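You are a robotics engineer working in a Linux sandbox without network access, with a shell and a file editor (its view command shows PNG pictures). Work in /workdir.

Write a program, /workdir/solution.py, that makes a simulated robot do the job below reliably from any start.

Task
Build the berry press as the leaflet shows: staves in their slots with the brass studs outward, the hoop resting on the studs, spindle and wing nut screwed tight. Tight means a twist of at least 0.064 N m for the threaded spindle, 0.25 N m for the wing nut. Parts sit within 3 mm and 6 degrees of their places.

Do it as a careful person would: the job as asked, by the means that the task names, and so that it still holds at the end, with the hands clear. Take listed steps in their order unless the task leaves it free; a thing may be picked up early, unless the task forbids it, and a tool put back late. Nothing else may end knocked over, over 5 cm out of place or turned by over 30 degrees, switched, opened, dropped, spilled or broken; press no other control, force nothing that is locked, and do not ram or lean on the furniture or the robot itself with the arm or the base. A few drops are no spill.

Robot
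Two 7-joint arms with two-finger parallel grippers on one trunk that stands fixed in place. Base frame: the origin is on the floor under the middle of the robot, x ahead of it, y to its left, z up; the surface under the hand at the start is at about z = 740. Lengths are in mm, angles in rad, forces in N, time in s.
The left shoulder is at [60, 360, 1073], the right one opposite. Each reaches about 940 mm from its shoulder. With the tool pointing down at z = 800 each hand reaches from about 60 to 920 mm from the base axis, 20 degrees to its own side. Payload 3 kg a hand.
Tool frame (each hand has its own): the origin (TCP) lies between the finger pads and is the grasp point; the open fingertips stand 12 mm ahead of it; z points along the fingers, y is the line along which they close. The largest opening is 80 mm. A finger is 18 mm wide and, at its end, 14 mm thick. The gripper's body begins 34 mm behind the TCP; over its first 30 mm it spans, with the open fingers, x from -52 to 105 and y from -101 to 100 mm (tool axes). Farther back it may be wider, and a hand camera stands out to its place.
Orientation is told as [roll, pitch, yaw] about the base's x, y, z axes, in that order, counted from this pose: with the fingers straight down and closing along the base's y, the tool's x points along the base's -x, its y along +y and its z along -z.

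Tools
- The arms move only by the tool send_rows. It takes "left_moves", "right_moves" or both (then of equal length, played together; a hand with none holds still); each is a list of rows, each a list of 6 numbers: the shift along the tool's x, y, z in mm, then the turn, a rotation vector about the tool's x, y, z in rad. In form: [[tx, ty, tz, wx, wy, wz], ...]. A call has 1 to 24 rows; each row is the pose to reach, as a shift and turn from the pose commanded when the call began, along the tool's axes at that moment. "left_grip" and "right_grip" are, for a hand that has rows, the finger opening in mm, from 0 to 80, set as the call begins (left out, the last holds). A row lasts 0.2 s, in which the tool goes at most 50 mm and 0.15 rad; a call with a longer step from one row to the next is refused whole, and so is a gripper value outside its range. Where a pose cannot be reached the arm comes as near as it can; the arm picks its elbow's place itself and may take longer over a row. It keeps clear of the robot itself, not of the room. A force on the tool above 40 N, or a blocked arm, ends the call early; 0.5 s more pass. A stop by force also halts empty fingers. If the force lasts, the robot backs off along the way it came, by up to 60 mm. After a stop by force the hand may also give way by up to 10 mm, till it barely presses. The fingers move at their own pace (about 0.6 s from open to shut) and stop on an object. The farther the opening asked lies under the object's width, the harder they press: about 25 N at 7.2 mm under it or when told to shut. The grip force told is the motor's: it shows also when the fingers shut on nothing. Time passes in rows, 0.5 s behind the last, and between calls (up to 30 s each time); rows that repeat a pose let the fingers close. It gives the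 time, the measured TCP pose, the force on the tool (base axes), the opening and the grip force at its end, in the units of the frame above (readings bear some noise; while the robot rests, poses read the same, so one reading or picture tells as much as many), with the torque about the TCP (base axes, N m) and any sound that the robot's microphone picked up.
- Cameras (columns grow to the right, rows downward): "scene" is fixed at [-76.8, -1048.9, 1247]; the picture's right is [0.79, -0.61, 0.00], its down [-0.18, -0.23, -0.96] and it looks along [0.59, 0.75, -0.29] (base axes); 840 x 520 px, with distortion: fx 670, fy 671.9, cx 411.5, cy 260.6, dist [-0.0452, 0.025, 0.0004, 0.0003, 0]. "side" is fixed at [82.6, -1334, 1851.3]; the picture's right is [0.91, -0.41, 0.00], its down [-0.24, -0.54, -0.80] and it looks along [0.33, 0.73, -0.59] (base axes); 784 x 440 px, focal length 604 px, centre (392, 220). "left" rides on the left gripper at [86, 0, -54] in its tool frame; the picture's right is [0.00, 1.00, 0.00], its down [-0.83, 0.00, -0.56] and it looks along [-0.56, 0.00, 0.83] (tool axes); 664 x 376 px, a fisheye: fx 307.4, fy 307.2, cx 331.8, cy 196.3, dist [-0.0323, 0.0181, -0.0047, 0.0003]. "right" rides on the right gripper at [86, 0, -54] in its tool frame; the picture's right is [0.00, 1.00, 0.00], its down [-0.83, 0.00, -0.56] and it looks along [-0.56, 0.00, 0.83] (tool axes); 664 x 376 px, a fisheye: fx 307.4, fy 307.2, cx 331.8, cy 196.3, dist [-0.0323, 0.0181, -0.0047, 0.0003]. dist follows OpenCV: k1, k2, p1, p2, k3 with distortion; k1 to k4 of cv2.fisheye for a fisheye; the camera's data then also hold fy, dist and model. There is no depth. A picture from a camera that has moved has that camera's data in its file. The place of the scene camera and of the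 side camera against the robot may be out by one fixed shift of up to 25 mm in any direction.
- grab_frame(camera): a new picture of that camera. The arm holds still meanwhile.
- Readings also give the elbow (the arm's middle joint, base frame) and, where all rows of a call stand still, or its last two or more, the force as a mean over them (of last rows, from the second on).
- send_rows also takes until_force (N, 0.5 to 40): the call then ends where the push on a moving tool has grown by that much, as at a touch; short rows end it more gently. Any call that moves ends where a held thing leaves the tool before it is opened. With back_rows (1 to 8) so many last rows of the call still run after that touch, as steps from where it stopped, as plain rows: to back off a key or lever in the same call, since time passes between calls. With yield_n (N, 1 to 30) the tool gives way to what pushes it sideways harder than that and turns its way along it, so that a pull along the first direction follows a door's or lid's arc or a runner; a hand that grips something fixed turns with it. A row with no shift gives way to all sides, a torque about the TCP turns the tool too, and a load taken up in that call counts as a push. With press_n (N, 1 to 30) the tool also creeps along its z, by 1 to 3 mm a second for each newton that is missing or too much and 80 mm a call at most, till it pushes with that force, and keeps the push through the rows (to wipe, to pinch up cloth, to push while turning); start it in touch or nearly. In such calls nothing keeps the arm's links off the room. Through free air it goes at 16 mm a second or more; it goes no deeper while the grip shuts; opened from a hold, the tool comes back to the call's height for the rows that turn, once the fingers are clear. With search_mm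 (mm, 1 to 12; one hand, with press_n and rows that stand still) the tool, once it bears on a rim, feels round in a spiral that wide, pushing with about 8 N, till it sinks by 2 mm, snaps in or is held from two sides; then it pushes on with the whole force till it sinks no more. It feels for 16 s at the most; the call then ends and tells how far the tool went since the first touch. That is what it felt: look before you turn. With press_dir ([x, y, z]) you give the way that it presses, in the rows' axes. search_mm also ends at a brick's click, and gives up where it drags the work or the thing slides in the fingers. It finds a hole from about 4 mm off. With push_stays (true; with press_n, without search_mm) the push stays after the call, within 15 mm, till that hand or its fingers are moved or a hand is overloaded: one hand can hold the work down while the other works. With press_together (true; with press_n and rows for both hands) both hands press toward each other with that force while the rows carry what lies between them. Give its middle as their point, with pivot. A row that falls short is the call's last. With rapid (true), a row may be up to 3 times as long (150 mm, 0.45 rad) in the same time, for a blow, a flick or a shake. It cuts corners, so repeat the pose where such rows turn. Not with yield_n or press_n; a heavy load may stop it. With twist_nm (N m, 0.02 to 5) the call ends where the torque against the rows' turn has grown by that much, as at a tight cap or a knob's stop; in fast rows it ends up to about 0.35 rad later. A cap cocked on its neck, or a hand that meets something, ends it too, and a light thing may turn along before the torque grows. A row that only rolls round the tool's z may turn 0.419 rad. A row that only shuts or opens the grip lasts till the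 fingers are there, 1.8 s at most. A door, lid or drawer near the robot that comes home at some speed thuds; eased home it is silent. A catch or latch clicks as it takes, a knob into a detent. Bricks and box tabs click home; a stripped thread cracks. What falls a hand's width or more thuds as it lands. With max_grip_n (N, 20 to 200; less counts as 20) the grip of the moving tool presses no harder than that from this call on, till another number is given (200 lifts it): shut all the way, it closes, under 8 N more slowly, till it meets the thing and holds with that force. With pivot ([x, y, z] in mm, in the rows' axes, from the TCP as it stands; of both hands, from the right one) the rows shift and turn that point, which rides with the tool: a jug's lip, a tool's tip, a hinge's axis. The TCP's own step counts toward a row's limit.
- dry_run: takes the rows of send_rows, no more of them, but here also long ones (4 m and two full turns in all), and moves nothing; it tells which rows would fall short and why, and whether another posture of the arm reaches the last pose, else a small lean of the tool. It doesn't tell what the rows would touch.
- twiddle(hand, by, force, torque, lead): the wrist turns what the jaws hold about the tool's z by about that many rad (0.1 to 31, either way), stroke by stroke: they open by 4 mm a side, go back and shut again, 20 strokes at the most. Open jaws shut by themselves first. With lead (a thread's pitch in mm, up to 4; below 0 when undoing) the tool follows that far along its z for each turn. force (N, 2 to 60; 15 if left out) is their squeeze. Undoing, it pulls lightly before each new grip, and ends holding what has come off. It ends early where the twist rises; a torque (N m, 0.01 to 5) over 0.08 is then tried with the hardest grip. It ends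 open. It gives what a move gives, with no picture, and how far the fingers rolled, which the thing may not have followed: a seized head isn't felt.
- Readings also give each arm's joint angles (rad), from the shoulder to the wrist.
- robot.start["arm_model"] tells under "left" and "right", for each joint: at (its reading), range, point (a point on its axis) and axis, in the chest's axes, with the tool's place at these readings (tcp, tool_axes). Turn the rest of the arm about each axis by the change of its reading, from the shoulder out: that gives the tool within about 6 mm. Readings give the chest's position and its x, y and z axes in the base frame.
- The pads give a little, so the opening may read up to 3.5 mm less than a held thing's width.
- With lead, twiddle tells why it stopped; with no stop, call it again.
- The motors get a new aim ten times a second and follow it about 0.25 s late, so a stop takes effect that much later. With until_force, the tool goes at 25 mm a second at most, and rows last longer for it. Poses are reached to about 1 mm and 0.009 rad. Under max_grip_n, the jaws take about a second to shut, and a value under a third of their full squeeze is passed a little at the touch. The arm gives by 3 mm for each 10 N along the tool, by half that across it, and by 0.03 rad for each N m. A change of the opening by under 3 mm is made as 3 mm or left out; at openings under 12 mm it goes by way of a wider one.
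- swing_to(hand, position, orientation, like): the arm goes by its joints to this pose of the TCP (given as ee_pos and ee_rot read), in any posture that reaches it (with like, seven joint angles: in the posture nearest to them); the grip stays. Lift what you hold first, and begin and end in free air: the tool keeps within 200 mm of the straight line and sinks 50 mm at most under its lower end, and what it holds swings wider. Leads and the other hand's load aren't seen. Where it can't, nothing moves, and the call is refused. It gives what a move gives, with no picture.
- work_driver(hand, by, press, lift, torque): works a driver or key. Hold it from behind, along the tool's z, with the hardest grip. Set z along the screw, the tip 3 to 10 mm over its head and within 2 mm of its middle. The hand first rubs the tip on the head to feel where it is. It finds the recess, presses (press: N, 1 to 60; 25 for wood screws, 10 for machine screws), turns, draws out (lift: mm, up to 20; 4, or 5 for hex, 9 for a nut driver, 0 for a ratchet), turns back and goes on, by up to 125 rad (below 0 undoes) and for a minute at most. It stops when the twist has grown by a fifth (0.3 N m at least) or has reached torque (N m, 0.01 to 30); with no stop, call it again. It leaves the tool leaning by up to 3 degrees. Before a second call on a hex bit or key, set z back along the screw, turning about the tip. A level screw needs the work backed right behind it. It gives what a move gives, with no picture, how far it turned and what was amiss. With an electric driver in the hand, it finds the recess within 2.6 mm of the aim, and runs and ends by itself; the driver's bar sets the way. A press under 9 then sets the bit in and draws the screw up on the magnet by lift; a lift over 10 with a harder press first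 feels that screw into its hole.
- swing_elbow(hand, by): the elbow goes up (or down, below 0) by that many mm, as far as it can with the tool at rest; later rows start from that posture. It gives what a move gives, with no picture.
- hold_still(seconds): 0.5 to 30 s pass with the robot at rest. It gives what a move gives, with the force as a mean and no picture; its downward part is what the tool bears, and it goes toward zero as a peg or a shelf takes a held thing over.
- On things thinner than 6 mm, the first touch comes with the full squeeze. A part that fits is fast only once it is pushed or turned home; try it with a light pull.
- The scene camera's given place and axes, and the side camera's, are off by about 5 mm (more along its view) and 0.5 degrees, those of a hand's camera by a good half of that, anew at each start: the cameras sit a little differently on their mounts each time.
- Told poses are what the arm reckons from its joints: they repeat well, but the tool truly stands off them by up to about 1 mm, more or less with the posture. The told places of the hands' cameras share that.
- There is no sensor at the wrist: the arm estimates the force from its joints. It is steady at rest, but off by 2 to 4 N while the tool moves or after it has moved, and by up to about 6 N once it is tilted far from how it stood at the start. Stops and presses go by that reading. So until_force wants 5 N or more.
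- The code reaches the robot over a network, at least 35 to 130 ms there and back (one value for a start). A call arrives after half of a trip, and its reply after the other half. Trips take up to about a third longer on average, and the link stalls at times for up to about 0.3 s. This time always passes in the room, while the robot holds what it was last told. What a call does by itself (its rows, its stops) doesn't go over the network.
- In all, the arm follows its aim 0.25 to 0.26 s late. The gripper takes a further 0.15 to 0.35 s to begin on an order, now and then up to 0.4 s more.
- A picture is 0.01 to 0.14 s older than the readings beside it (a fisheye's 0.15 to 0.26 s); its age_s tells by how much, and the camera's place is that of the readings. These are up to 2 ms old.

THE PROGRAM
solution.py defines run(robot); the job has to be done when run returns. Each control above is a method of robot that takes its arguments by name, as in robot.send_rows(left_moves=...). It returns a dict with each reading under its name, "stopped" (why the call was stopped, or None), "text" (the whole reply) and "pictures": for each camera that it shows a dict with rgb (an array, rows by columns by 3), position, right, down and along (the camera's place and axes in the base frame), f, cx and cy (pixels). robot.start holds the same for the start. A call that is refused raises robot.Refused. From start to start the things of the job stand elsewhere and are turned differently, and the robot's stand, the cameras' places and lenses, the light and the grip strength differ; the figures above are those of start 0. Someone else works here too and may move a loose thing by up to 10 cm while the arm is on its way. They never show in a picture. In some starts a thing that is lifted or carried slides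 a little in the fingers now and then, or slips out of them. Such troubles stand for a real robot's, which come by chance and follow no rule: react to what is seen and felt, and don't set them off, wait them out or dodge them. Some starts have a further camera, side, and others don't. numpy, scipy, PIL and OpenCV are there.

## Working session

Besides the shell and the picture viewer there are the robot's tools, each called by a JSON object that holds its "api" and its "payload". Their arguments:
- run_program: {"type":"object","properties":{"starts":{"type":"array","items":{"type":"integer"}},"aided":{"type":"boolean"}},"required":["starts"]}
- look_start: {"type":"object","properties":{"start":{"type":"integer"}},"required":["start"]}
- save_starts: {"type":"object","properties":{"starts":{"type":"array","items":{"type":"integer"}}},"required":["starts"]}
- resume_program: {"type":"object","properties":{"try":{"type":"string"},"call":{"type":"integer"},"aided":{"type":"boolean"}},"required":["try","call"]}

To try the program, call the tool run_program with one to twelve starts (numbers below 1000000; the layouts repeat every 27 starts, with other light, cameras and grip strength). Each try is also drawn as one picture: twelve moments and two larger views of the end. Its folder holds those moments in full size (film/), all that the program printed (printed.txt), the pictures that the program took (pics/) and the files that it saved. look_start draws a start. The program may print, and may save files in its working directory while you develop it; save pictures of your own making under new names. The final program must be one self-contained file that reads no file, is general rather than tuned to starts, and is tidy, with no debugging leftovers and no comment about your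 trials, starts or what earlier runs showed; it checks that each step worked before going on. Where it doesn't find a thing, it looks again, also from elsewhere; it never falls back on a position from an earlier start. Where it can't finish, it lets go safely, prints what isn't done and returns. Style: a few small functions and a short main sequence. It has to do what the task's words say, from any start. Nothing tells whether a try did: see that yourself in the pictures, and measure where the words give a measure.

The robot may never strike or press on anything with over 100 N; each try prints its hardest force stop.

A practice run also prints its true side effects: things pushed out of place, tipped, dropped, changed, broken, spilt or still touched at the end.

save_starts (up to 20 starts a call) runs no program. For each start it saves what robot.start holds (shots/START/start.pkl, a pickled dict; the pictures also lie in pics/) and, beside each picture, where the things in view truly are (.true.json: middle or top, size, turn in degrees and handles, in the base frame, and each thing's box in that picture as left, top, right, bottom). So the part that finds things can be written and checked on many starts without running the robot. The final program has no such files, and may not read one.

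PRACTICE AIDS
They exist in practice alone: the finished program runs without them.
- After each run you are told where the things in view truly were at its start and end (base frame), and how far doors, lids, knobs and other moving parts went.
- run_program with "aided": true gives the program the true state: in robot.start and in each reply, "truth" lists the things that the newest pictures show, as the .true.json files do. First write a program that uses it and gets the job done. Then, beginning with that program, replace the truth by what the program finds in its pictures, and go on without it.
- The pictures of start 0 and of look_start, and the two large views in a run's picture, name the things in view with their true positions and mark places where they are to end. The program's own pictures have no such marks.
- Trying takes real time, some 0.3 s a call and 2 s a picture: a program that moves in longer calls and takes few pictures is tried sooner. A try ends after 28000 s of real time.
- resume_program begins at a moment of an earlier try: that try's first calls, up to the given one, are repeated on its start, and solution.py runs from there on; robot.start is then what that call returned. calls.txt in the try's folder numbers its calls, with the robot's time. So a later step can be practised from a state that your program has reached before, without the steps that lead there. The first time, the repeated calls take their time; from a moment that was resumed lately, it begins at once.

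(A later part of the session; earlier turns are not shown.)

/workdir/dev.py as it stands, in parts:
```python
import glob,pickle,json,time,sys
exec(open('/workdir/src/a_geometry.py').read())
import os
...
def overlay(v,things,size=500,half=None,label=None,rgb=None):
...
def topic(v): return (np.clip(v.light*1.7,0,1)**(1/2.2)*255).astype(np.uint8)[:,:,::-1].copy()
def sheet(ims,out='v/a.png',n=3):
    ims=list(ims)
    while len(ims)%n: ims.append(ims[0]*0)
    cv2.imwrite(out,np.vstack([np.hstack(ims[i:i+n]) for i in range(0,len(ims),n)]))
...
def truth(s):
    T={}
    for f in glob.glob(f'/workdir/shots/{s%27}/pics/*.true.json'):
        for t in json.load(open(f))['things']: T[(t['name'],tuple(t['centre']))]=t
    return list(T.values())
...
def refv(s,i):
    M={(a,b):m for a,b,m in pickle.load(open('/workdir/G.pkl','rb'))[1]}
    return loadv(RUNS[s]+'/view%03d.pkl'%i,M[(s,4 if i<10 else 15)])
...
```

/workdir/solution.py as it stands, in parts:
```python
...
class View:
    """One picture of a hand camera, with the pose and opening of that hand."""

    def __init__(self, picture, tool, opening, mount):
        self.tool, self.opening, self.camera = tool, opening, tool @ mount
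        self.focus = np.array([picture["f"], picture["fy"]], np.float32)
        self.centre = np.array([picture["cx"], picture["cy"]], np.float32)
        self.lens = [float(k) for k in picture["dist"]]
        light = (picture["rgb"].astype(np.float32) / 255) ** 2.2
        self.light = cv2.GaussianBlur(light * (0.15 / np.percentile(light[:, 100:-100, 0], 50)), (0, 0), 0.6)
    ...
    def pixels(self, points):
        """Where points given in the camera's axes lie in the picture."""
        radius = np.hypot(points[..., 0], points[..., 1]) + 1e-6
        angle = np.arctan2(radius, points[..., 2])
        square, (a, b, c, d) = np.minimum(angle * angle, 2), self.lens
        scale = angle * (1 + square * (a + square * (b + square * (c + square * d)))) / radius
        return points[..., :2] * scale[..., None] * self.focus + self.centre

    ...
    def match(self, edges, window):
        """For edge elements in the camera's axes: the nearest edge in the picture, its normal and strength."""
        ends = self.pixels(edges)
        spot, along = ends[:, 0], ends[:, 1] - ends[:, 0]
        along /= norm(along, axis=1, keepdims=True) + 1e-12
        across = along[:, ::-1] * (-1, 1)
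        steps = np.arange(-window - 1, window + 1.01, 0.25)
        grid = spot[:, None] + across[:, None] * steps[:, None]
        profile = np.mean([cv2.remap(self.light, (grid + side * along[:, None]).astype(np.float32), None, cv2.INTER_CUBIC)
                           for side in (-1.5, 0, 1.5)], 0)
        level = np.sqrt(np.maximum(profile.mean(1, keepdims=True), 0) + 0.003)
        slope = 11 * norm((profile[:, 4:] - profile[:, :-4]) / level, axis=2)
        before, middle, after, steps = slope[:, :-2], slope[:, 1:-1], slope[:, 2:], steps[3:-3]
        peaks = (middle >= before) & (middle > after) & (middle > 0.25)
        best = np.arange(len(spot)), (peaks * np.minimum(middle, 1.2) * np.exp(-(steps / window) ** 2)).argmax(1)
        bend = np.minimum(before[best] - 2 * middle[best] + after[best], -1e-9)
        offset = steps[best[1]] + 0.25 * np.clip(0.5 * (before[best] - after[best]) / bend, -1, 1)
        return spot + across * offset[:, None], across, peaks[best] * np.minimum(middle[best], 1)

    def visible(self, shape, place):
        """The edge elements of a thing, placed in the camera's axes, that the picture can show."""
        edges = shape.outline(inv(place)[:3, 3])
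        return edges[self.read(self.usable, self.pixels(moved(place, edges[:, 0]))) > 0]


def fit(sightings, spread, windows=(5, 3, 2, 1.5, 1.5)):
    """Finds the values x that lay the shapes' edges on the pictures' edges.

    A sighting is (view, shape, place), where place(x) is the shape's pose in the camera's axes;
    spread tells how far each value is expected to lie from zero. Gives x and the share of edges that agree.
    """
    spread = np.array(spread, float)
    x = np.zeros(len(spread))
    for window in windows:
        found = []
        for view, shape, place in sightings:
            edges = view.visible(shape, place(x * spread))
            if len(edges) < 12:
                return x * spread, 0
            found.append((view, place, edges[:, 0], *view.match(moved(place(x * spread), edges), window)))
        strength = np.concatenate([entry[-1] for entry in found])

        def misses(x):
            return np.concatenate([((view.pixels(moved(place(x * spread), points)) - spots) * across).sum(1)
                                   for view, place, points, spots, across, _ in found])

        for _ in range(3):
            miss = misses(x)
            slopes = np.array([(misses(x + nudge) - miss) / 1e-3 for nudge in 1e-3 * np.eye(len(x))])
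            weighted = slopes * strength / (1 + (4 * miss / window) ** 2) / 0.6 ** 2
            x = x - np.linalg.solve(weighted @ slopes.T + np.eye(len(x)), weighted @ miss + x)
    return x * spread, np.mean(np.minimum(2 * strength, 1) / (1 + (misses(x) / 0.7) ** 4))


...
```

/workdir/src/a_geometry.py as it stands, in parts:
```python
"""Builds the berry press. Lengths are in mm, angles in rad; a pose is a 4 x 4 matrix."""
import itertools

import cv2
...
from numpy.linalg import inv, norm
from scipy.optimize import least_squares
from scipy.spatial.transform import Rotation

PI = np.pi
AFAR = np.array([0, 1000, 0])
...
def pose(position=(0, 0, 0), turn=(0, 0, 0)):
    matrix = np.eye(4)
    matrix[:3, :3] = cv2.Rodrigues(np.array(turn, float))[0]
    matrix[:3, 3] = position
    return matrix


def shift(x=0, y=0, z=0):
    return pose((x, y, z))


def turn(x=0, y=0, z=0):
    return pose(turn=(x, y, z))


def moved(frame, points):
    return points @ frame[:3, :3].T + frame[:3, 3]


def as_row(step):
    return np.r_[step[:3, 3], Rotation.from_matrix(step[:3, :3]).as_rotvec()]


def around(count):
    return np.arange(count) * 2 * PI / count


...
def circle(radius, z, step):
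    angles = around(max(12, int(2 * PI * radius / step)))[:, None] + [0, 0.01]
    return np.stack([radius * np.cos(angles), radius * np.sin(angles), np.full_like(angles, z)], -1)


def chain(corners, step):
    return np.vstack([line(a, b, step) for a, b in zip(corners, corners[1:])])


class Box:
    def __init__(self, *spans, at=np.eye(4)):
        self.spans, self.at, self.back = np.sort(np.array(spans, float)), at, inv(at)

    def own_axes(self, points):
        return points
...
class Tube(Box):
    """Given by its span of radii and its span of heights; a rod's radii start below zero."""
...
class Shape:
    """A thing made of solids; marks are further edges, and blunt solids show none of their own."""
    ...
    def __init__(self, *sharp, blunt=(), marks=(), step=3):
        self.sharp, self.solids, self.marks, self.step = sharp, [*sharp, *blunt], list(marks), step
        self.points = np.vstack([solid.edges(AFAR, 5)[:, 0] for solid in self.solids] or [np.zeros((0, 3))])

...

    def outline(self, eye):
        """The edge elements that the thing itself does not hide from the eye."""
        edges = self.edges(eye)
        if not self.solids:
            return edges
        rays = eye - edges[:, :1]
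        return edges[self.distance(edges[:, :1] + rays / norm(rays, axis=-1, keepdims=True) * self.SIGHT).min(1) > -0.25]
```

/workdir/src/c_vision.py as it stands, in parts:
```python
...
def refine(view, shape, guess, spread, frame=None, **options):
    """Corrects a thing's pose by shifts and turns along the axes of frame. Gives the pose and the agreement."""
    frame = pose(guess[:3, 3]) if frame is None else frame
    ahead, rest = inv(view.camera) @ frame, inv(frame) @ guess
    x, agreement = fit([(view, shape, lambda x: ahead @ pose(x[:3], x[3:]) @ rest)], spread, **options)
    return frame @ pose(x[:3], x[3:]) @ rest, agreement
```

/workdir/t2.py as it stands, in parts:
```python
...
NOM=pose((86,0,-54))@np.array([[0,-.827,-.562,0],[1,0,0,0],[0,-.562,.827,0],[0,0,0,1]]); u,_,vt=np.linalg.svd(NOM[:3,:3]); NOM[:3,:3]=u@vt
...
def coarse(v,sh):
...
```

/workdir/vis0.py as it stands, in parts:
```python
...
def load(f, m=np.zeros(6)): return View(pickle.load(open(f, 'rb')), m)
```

View /workdir/start0/pics/000_side.png

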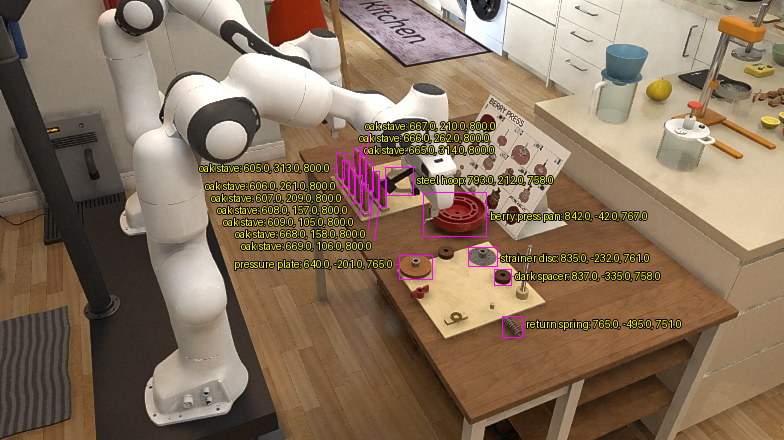

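View /workdir/v/a.png

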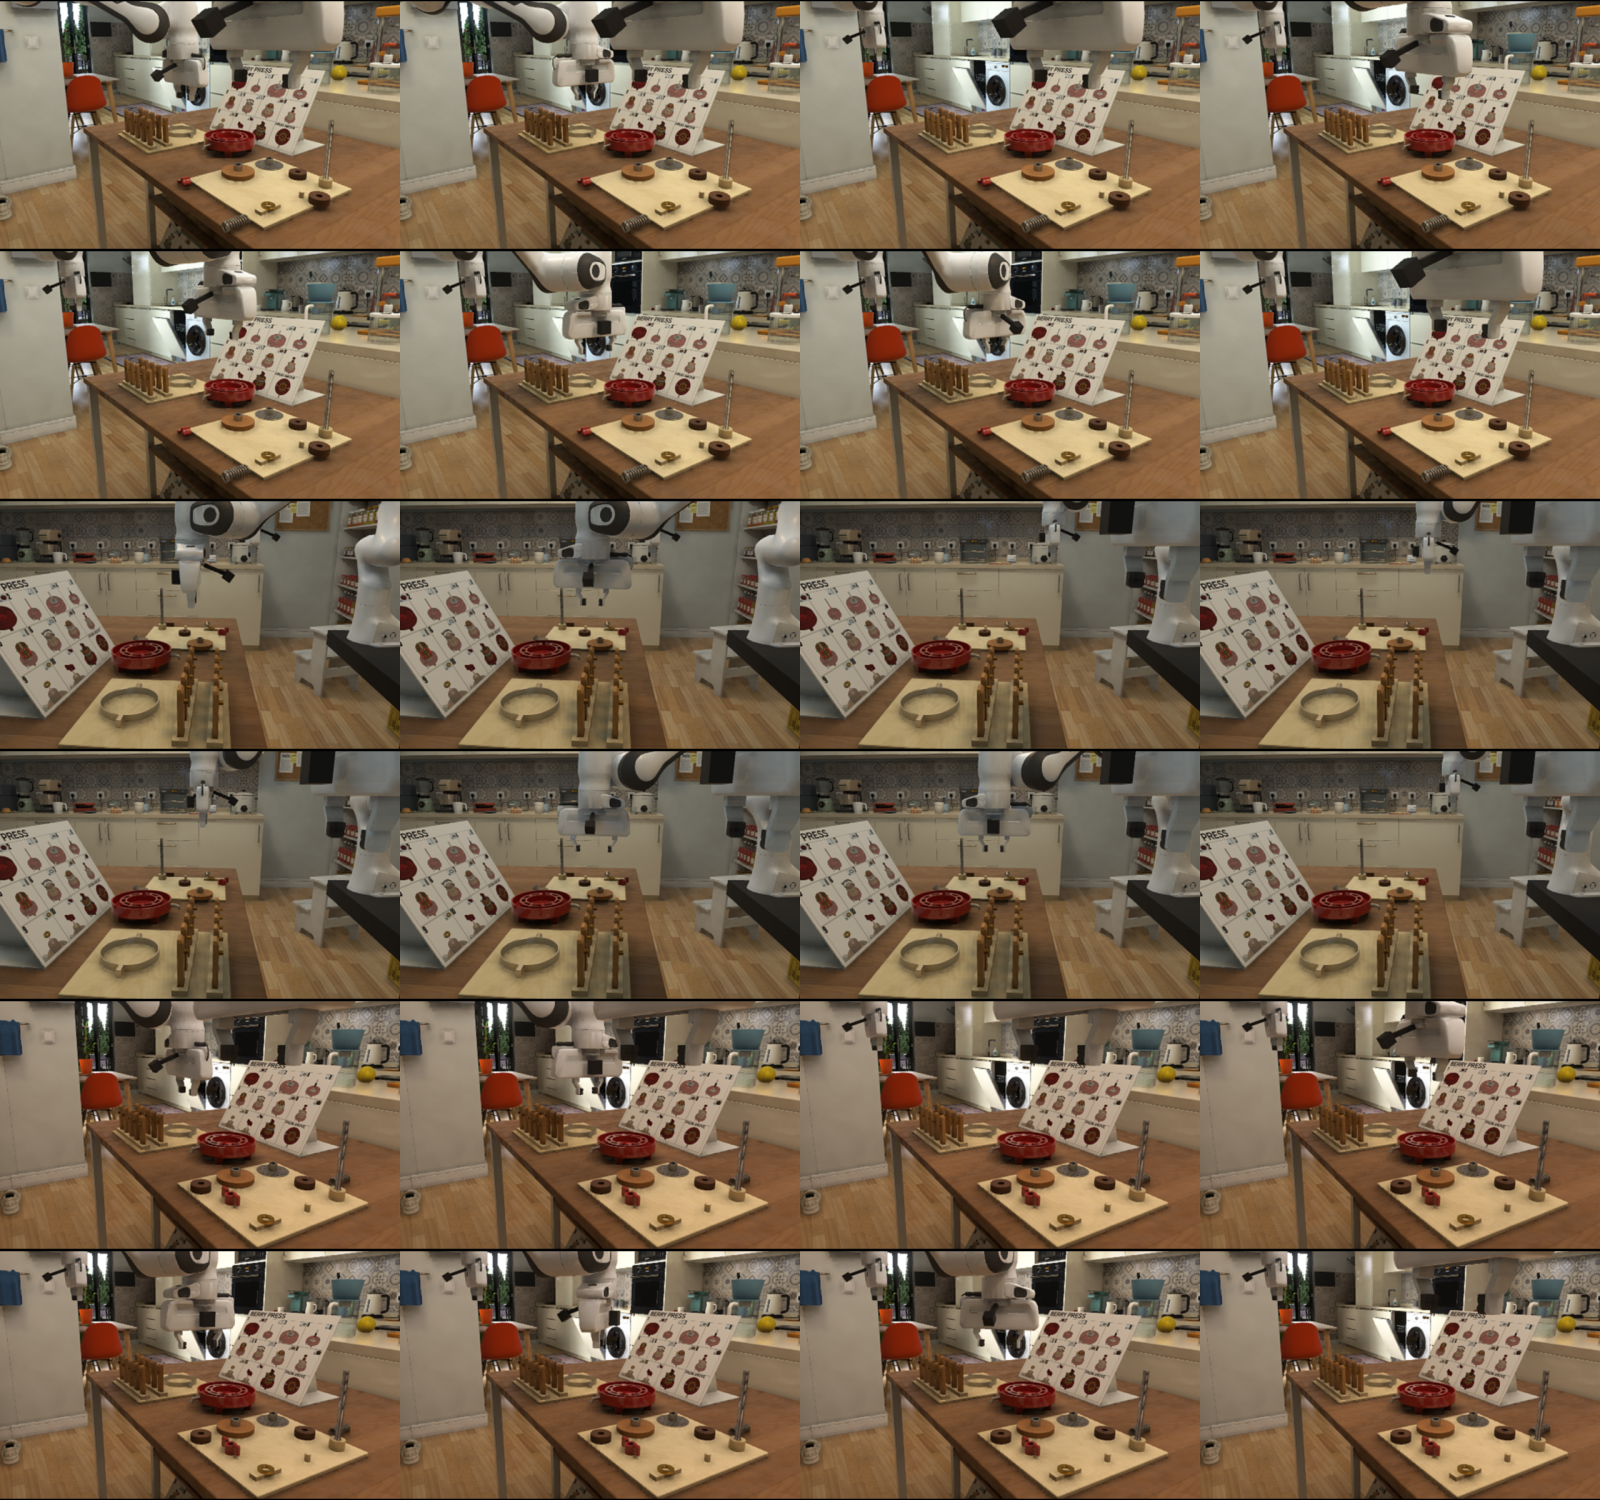

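```bash
cd /workdir; cat > t6.py <<'E'
from dev import *
ims=[]
for s in (57,73):
    for i in (1,2,3,10,11,12,13,14,4):
        im=topic(refv(s,i))[::-1,::-1].copy(); cv2.putText(im,f'{s} {i}',(5,20),0,.6,(0,255,255),1); ims.append(im)
sheet(ims[:9]+ims[12:18],n=3)
E
python3 t6.py
```

```text
(no output)
```

View /workdir/v/a.png

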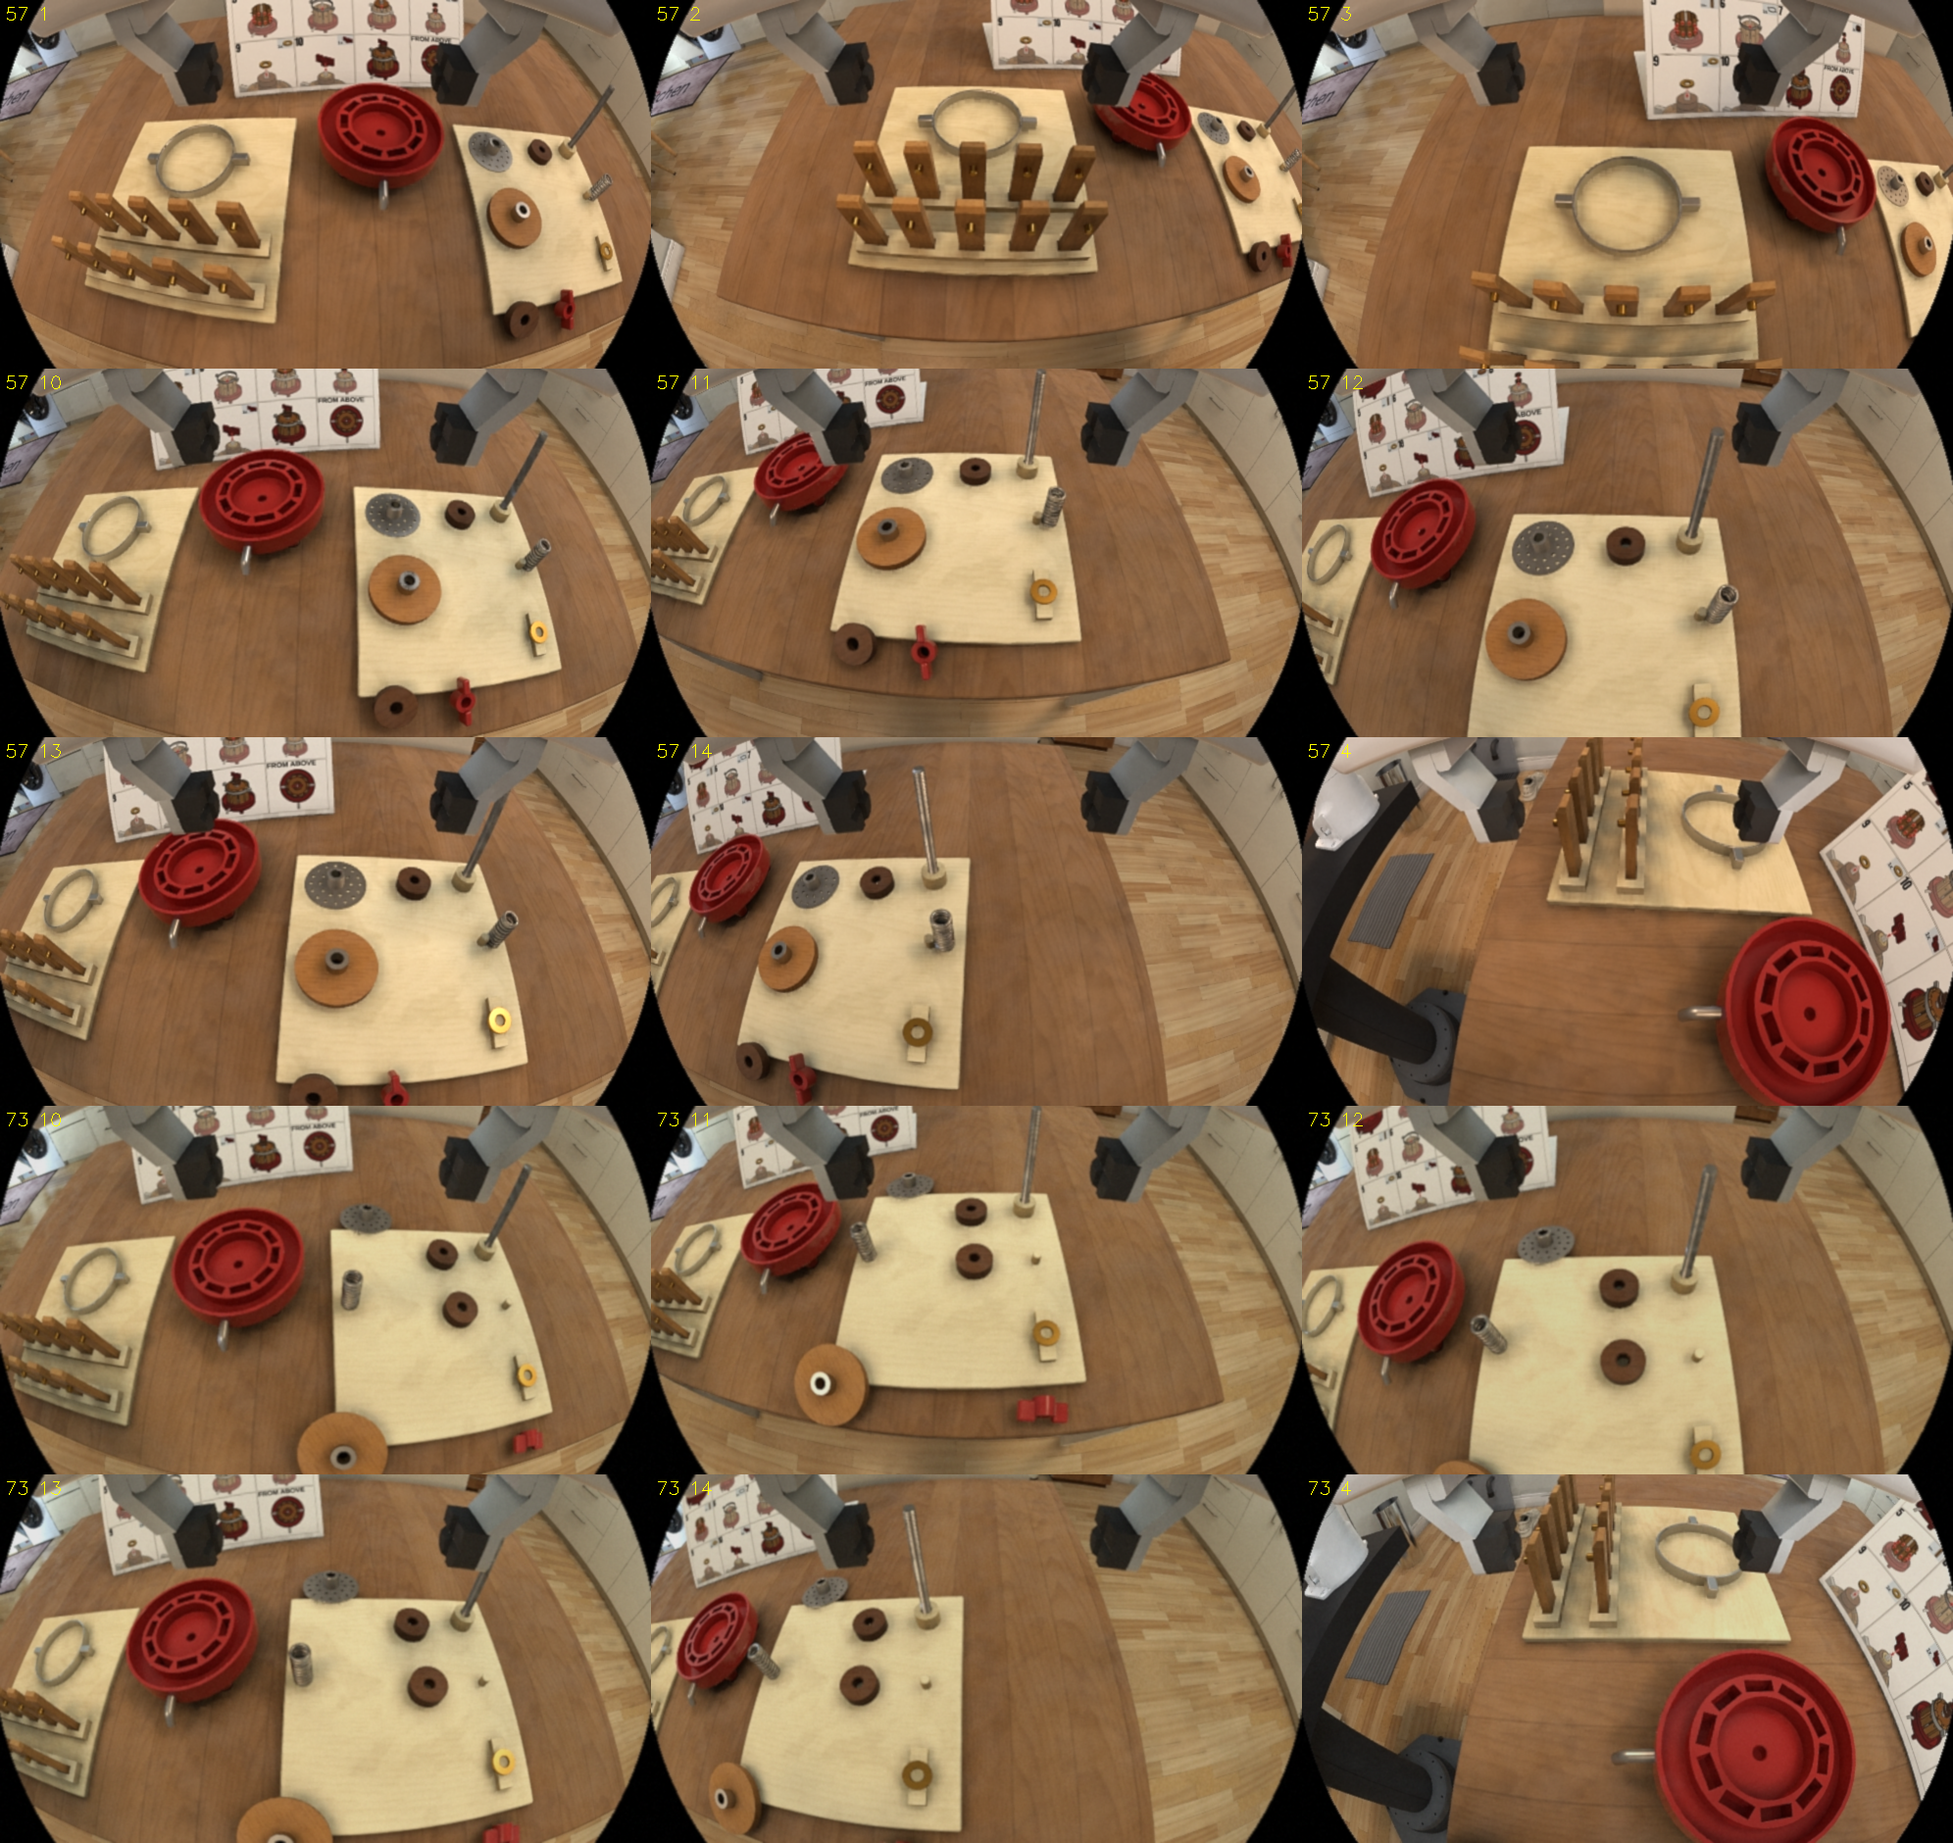

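```bash
cd /workdir; cat > src/b_things.py <<'E'
# ---------------------------------------------------------------- the shapes of the kit and of the gripper

def rod(radius, bottom, top, at=np.eye(4)):
    return Tube((-radius, radius), (bottom, top), at=at)


def outline_of(x, y, z, step=3):
    return chain([(-x, -y, z), (x, -y, z), (x, y, z), (-x, y, z), (-x, -y, z)], step)


SLOTS = [turn(z=angle + PI / 10) @ shift(51.17, 0, 34) for angle in around(10)]
PAN = Shape(rod(6, 86, 112, shift(z=24) @ turn(y=PI / 2)),
            blunt=[Tube((82.2, 86), (20, 54)), Tube((41.7, 62.1), (20, 52.2)), rod(86, 20, 33.4), rod(68, 0, 20)],
            marks=[circle(r, z, 5) for r, z in ((86, 54), (82.2, 54), (62.1, 52.2), (41.7, 52.2), (6.6, 33.4))]
            + [moved(slot, outline_of(5.48, 13.1, 18.2, 4)) for slot in SLOTS], step=2)
SPINDLE = Shape(rod(6, 0, 168), step=2)
STRAINER = Shape(Tube((6.7, 40.5), (0, 2.8)), Tube((6.7, 11), (2.8, 22)), step=2)
SPRING = Shape(Tube((7.3, 11.3), (0, 56)), step=1.5)
STAVE = Shape(Box((-5, 5), (-12.5, 12.5), (0, 100)), rod(4, 5, 13, shift(z=75) @ turn(y=PI / 2)))
HOOP = Shape(Tube((59.5, 62), (0, 16)), *[Box((-5, 5), (62 * s, 83 * s), (0, 16)) for s in (1, -1)], step=4)
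PLATE = Shape(Tube((6.8, 44.3), (0, 14)), Tube((6.8, 12), (14, 30)), step=2)
SPACER = Shape(Tube((7.4, 23), (0, 16)), step=2)
WASHER = Shape(Tube((7.2, 15), (0, 4)), step=1.5)
NUT = Shape(Tube((6.3, 12), (0, 20)), *[Box((11.4 * s, 27 * s), (-3.6, 3.6), (5.6, 25)) for s in (1, -1)], step=1.5)
BENCH = Shape(*[Box((-150, 150), (126 * s, 404 * s), (0, 10)) for s in (1, -1)],
              *[Box((x - 16, x + 16), (136, 396), (10, 20)) for x in (-120, -60)],
              Tube((7.5, 16), (10, 32), at=shift(105, -360)), rod(5, 10, 22, shift(12, -365)),
              Box((-126, -63), (-371, -353), (10, 19.3)), step=6)
E
cat > t7.py <<'E'
from dev import *
def pantruth(s):
    t=[t for t in truth(s) if 'pan' in t['name']][0]; a=np.radians(t['yaw']-90)
    return shift(*t['centre'][:2],740)@turn(z=a)@shift(-15.5)
def kittruth(s):
    S=[t for t in truth(s) if 'stave' in t['name']]; c=np.mean([t['centre'] for t in S],0)
    a=np.radians((S[0]['yaw']+45)%90-45)
    return shift(c[0],c[1],740)@turn(z=a)@shift(94,-266)
if __name__=='__main__':
  ims=[]
  for s,i in ((57,4),(73,4),(57,5),(60,15),(60,19),(70,17)):
    v=refv(s,i); P,q=refine(v,PAN,pantruth(s),[3,3,1,.003,.003,.05]); ims.append(overlay(v,[(PAN,P)],size=640,label=f'{s} {q:.2f}'))
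  sheet(ims)
  for s in range(27): 
    S=[t for t in truth(s) if 'stave' in t['name']]; print(s,len(S),as_row(kittruth(s))[[0,1,5]],as_row(inv(kittruth(s))@pantruth(s))[[0,1,5]])
E
python3 t7.py
```

```text
0 10 [735.628 -54.819   0.017] [122.077  10.69    3.124]
1 10 [725.343  47.9    -0.017] [81.444  7.009 -0.209]
2 10 [743.828  -2.819   0.017] [84.898 12.069 -0.   ]
3 10 [755.143   4.9    -0.017] [100.286   2.769   3.089]
4 10 [767.743  47.9    -0.017] [38.54  12.775 -3.124]
5 10 [ 737.928 -105.319    0.017] [89.348 -2.666  2.967]
6 10 [750.459 -10.119  -0.035] [105.594  14.353  -3.072]
7 10 [752.6 -49.5   0. ] [95.891 12.959  3.107]
8 10 [ 758.15  -149.055   -0.052] [66.533 -1.925 -3.054]
9 10 [738.4 -56.    0. ] [89.079  8.189  3.089]
10 10 [768.05  -36.055  -0.052] [65.917 -7.235 -3.072]
11 10 [739.943 -56.1    -0.017] [107.263   4.281   2.985]
12 10 [738.  49.   0.] [72.441 -8.649 -3.054]
13 10 [738.  49.   0.] [103.491 -17.541   3.107]
14 10 [739. -58.   0.] [82.498 23.271 -3.124]
15 10 [738. -51.   0.] [94.479 11.189  3.089]
16 10 [738.  -1.   0.] [75.384 -4.889  3.019]
17 10 [757.659 -40.419  -0.035] [83.027 -3.957 -3.124]
18 10 [733.143  45.4    -0.017] [78.368 -2.114  3.089]
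19 10 [735.028  36.181   0.017] [70.423 -3.411  3.124]
20 10 [737.6 141.    0. ] [82.879  7.811 -3.089]
21 10 [ 754.426 -109.557    0.035] [81.381  7.451  3.089]
22 10 [764.543 -52.1    -0.017] [64.797  3.12  -3.002]
23 10 [756. -56.   0.] [89.415  9.38   3.037]
24 10 [ 759.85  -155.055   -0.052] [61.772 -0.713 -3.089]
25 10 [ 731.543 -106.1     -0.017] [108.687  15.188   3.107]
26 10 [ 746.026 -154.757    0.035] [87.349 -2.672 -3.072]
```

View /workdir/v/a.png

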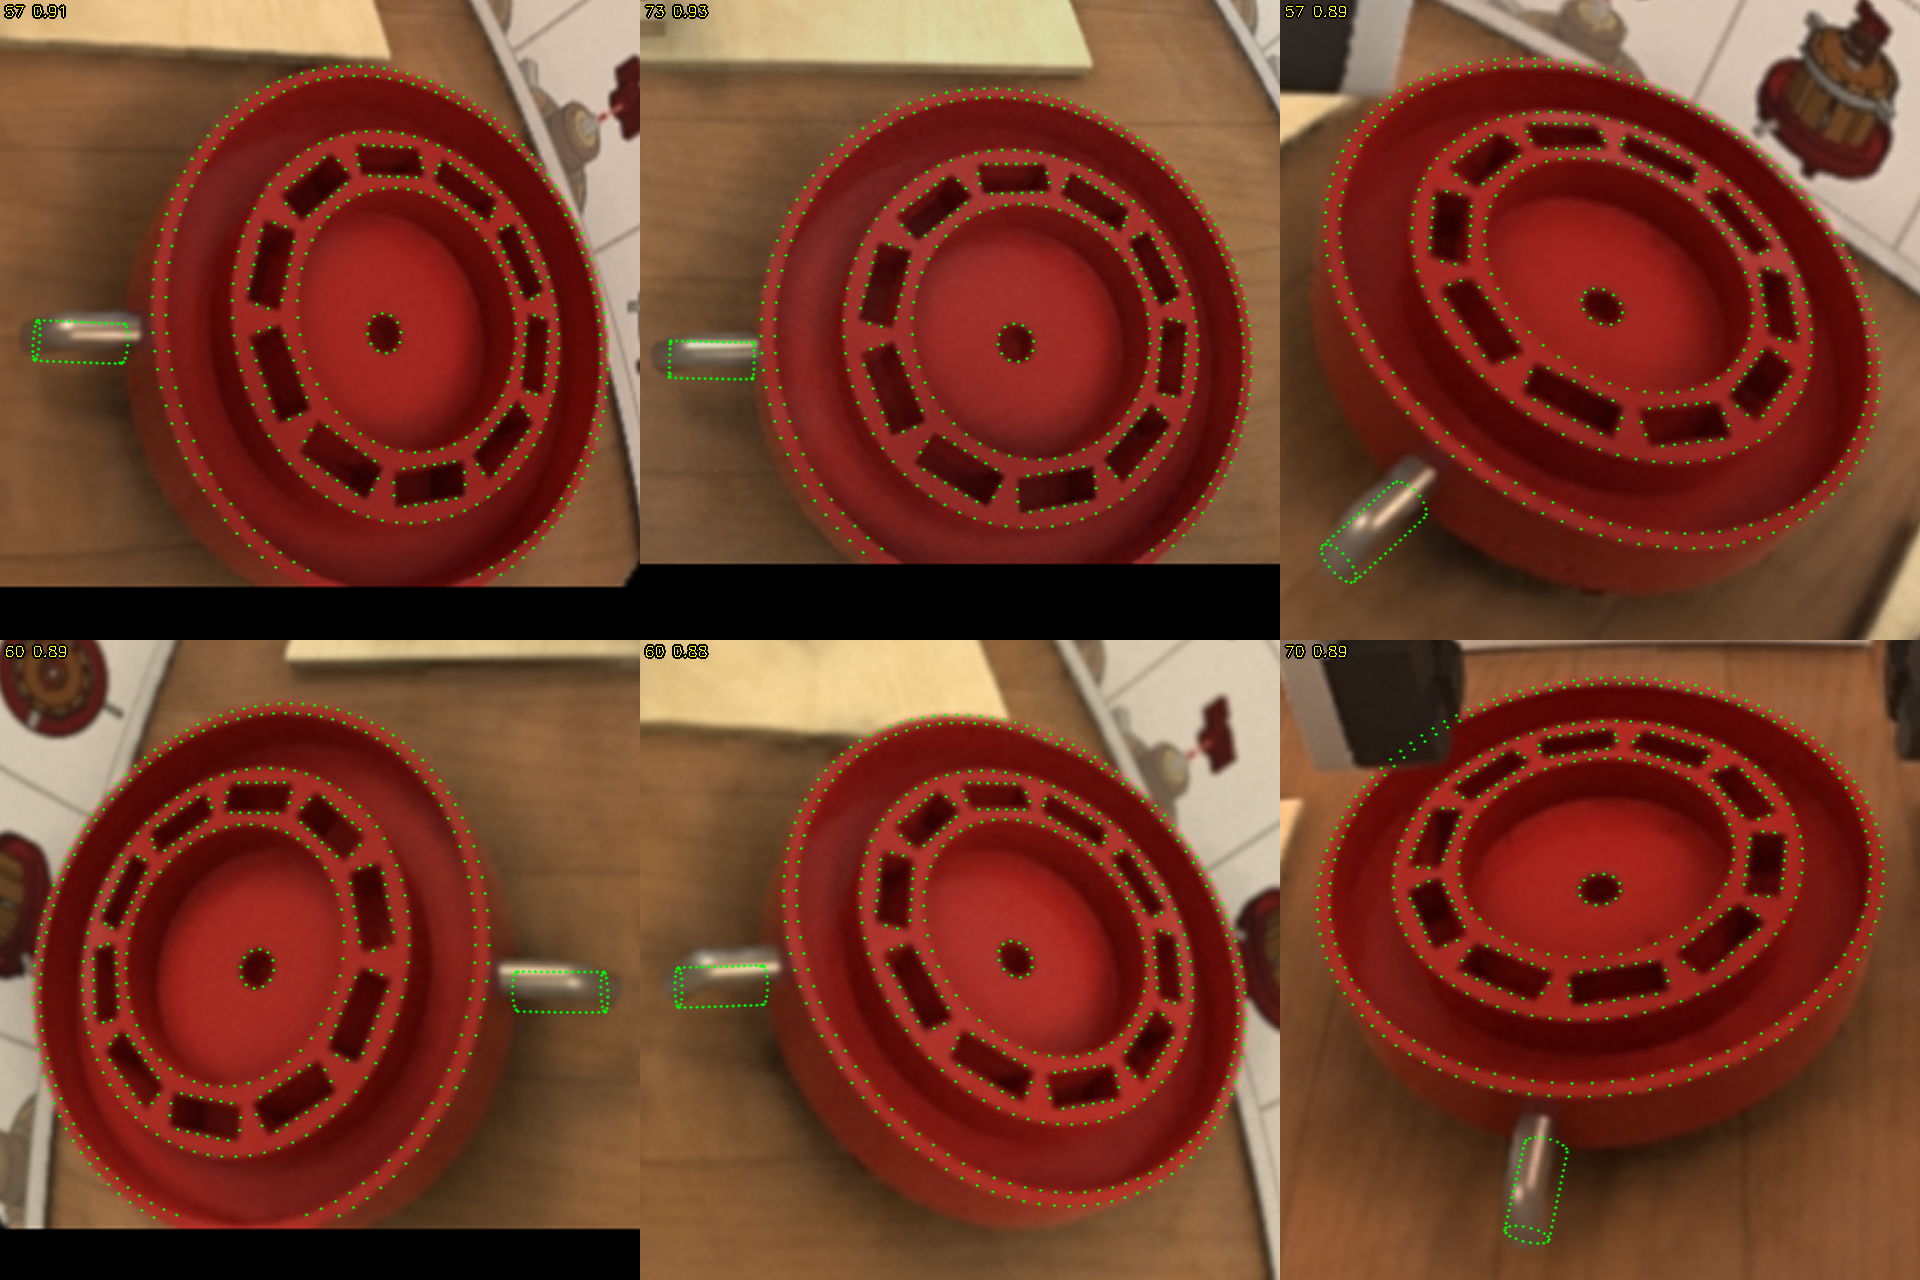

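```bash
cd /workdir; cat > src/c_vision.py <<'E'
# ---------------------------------------------------------------- vision

class View:
    """One picture of a hand camera, with the pose and opening of that hand."""

    def __init__(self, picture, tool, opening, mount):
        self.tool, self.opening, self.camera = tool, opening, tool @ mount
        self.focus = np.array([picture["f"], picture["fy"]], np.float32)
        self.centre = np.array([picture["cx"], picture["cy"]], np.float32)
        self.lens = [float(k) for k in picture["dist"]]
        light = (picture["rgb"].astype(np.float32) / 255) ** 2.2
        self.light = cv2.GaussianBlur(light * (0.15 / np.percentile(light[:, 100:-100, 0], 50)), (0, 0), 0.6)
        self.field = np.zeros(light.shape[:2], np.float32)
        cv2.circle(self.field, (light.shape[1] // 2, light.shape[0] // 2), 322, 1e6, -1)
        self.field[:4] = self.field[-4:] = self.field[:, :20] = self.field[:, -20:] = 0
        self.depth = self.field

    @functools.cached_property
    def edginess(self):
        """Eight layers, one for each direction: how clearly an edge runs that way near each pixel."""
        shade = np.sqrt(self.light + 0.003)
        right, down = cv2.Sobel(shade, -1, 1, 0), cv2.Sobel(shade, -1, 0, 1)
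        strength = norm(np.hypot(right, down), axis=2) + 1e-6
        layers = [cv2.dilate(np.minimum(strength / 0.25, 1) * (norm(down * np.cos(a) - right * np.sin(a), axis=2) / strength) ** 8,
                             np.ones((3, 3))) for a in around(8) / 2]
        return layers - np.mean(layers, 0) / 2

    def pixels(self, points):
        """Where points given in the camera's axes lie in the picture."""
        radius = np.hypot(points[..., 0], points[..., 1]) + 1e-6
        angle = np.arctan2(radius, points[..., 2])
        square, (a, b, c, d) = np.minimum(angle * angle, 2), self.lens
        scale = angle * (1 + square * (a + square * (b + square * (c + square * d)))) / radius
        return points[..., :2] * scale[..., None] * self.focus + self.centre

    def read(self, image, pixels, *layer):
        column = np.clip(pixels[..., 0] + 0.5, 0, self.field.shape[1] - 1).astype(int)
        row = np.clip(pixels[..., 1] + 0.5, 0, self.field.shape[0] - 1).astype(int)
        return image[(*layer, row, column)]

    def behind(self, things):
        """Notes which parts of the picture the fingers and these (shape, pose) pairs cover, and how far off."""
        covers = []
        for shape, place in [(fingers(self.opening), self.tool), *things]:
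            covers += [moved(inv(self.camera) @ place, solid.points) for solid in shape.solids]
        self.depth = self.field.copy()
        for distance, points in sorted(((norm(points.mean(0)), points) for points in covers), key=lambda cover: -cover[0]):
            if points[:, 2].min() > 0:
                hull = cv2.convexHull(np.round(self.pixels(points)).astype(np.int32))
                cv2.fillConvexPoly(self.depth, hull, distance)
                cv2.polylines(self.depth, [hull], True, distance, 3)
        self.depth = np.minimum(self.depth, self.field)
        return self

    def match(self, edges, window):
        """For edge elements in the camera's axes: the nearest edge in the picture, its normal and strength."""
        ends = self.pixels(edges)
        spot, along = ends[:, 0], ends[:, 1] - ends[:, 0]
        along /= norm(along, axis=1, keepdims=True) + 1e-12
        across = along[:, ::-1] * (-1, 1)
        steps = np.arange(-window - 1, window + 1.01, 0.25)
        grid = spot[:, None] + across[:, None] * steps[:, None]
        profile = np.mean([cv2.remap(self.light, (grid + side * along[:, None]).astype(np.float32), None, cv2.INTER_CUBIC)
                           for side in (-1.5, 0, 1.5)], 0)
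        level = np.sqrt(np.maximum(profile.mean(1, keepdims=True), 0) + 0.003)
        slope = 11 * norm((profile[:, 4:] - profile[:, :-4]) / level, axis=2)
        before, middle, after, steps = slope[:, :-2], slope[:, 1:-1], slope[:, 2:], steps[3:-3]
        peaks = (middle >= before) & (middle > after) & (middle > 0.25)
        best = np.arange(len(spot)), (peaks * np.minimum(middle, 1.2) * np.exp(-(steps / window) ** 2)).argmax(1)
        bend = np.minimum(before[best] - 2 * middle[best] + after[best], -1e-9)
        offset = steps[best[1]] + 0.25 * np.clip(0.5 * (before[best] - after[best]) / bend, -1, 1)
        return spot + across * offset[:, None], across, peaks[best] * np.minimum(middle[best], 1)

    def visible(self, shape, place):
        """The edge elements of a thing, placed in the camera's axes, that the picture can show."""
        edges = shape.outline(inv(place)[:3, 3])
        points = moved(place, edges[:, 0])
        return edges[self.read(self.depth, self.pixels(points)) > norm(points, axis=1)]

    def scan(self, shape, guesses, reach, plane=np.eye(4)):
        """Slides each guess by up to reach along the plane's x and y. Gives (score, pose) pairs, the best first."""
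        found = []
        for guess in guesses:
            place = inv(self.camera) @ guess
            edges = moved(place, shape.outline(inv(place)[:3, 3], sparse=True))
            along = np.diff(self.pixels(edges), axis=1)[:, 0]
            layer = np.round(np.arctan2(along[:, 1], along[:, 0]) * 8 / PI).astype(int) % 8
            steps = np.linspace(-reach, reach, 2 * int(110 * reach / norm(place[:3, 3]) + 0.9) + 1)
            shifts = np.array(list(itertools.product(steps, steps))) @ plane[:3, :2].T
            points = (edges[:, 0] + (shifts @ self.camera[:3, :3])[:, None]).astype(np.float32)
            pixels = self.pixels(points)
            scores = np.where(self.read(self.depth, pixels) < 1e6, 0.15, self.read(self.edginess, pixels, layer)).mean(1)
            found.append((scores.max(), pose(shifts[scores.argmax()]) @ guess))
        return sorted(found, key=lambda pair: -pair[0])


def fit(sightings, spread, windows=(5, 3, 2, 1.5, 1.5)):
    """Finds the values x that lay the shapes' edges on the pictures' edges.

    A sighting is (view, shape, place), where place(x) is the shape's pose in the camera's axes;
    spread tells how far each value is expected to lie from zero. Gives x and the share of edges that agree.
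    """
    spread = np.array(spread, float)
    x = np.zeros(len(spread))
    for window in windows:
        found = []
        for view, shape, place in sightings:
            edges = view.visible(shape, place(x * spread))
            if len(edges) < 12:
                return x * spread, 0
            found.append((view, place, edges[:, 0], *view.match(moved(place(x * spread), edges), window)))
        strength = np.concatenate([entry[-1] for entry in found])

        def misses(x):
            return np.concatenate([((view.pixels(moved(place(x * spread), points)) - spots) * across).sum(1)
                                   for view, place, points, spots, across, _ in found])

        for _ in range(3):
            miss = misses(x)
            slopes = np.array([(misses(x + nudge) - miss) / 1e-3 for nudge in 1e-3 * np.eye(len(x))])
            weighted = slopes * strength / (1 + (4 * miss / window) ** 2) / 0.6 ** 2
            x = x - np.linalg.solve(weighted @ slopes.T + np.eye(len(x)), weighted @ miss + x)
    return x * spread, np.mean(np.minimum(2 * strength, 1) / (1 + (misses(x) / 0.7) ** 4))


def refine(view, shape, guess, spread, frame=None, **options):
    """Corrects a thing's pose by shifts and turns along the axes of frame. Gives the agreement and the pose."""
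    frame = pose(guess[:3, 3]) if frame is None else frame
    ahead, rest = inv(view.camera) @ frame, inv(frame) @ guess
    x, agreement = fit([(view, shape, lambda x: ahead @ pose(x[:3], x[3:]) @ rest)], spread, **options)
    return agreement, frame @ pose(x[:3], x[3:]) @ rest
E
python3 - <<'E'
import re
s=open('/workdir/src/a_geometry.py').read()
s=s.replace("import itertools\n","import functools\nimport itertools\n").replace("from scipy.optimize import least_squares\n","")
s=s.replace("""        self.spans, self.at, self.back = np.sort(np.array(spans, float)), at, inv(at)
""","""        self.spans, self.at, self.back = np.sort(np.array(spans, float)), at, inv(at)
        self.points = self.edges(AFAR, 5)[:, 0]
""")
s=s.replace("np.vstack([solid.edges(AFAR, 5)[:, 0] for solid in self.solids] or [np.zeros((0, 3))])","np.vstack([solid.points for solid in self.solids] or [np.zeros((0, 3))])")
s=s.replace('''    def outline(self, eye):
        """The edge elements that the thing itself does not hide from the eye."""
        edges = self.edges(eye)
''','''    def outline(self, eye, sparse=False):
        """The edge elements that the thing itself does not hide from the eye."""
        edges = self.edges(eye)
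        edges = edges[::len(edges) // 150 + 1] if sparse else edges
''')
open('/workdir/src/a_geometry.py','w').write(s)
s=open('/workdir/src/b_things.py').read()
s=s.replace("PAN = Shape(rod(6, 86, 112, shift(z=24) @ turn(y=PI / 2)),\n            blunt=[Tube((82.2, 86), (20, 54)), Tube((41.7, 62.1), (20, 52.2)), rod(86, 20, 33.4), rod(68, 0, 20)],",
"SPOUT = shift(86, 0, 33) @ turn(y=PI / 2 + 0.2)\nPAN = Shape(blunt=[Tube((82.2, 86), (20, 54)), Tube((41.7, 62.1), (20, 52.2)), rod(86, 20, 33.4), rod(68, 0, 20), rod(6, 0, 30, SPOUT)],")
s+='''

def both_sides(opening):
    return [np.diag([1, side, 1, 1]) @ shift(y=opening / 2) for side in (1, -1)]


def fingers(opening):
    blocks = ((-9, 9), (0, 14), (-9, 11)), ((-10, 10), (5, 18), (-16, -6)), ((-11, 11), (5, 27), (-40, -16))
    return Shape(blunt=[Box(*spans, at=side) for spans in blocks for side in both_sides(opening)])


def pads(opening):
    rims = [(8.8, 2, 9.23), (8.85, 9.54, 9.23), (9.7, 9.25, -5.37)], [(7.7, 9.03, -5.6), (-6.65, 7.47, -7.25), (-6.9, 2, -7)]
    return Shape(marks=[moved(shift(y=0.27) @ side, chain(rim, 1.1)) for rim in rims for side in both_sides(opening)])
'''
open('/workdir/src/b_things.py','w').write(s)
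E
cat > t8.py <<'E'
from t7 import *
# coarse pad search by the generic scan
from t2 import NOM,coarse
X=[]
for s in range(40):
    st=pickle.load(open(f'shots/{s}/start.pkl','rb'))
    for side in ('left','right'):
        v=View(st['pictures'][side],np.eye(4),80,NOM); sh=pads(80); t=time.time()
        R=v.scan(sh,[shift(z=z) for z in range(-14,15)],14)
        F=pose((86,0,-54))
        q,T=refine(v,sh,R[0][1],[3,3,3,.005,.005,.005],frame=F)
        d,_=coarse(v,None); q2,T2=refine(v,sh,pose(d),[3,3,3,.005,.005,.005],frame=F)
        X.append(np.r_[R[0][0],q,q2,norm(T[:3,3]-T2[:3,3]),time.time()-t,T[:3,3]])
X=np.array(X); print(X.mean(0),X.min(0),X.max(0),sep='\n'); print(X[X[:,3]>.5])
E
python3 t8.py
```

```text
[ 0.789  0.972  0.972  0.009  0.327 -0.079 -0.545  0.807]
[ 0.766  0.913  0.913  0.001  0.261 -4.895 -5.963 -7.547]
[0.812 0.999 0.999 0.121 0.559 6.228 3.608 8.835]
[]
```

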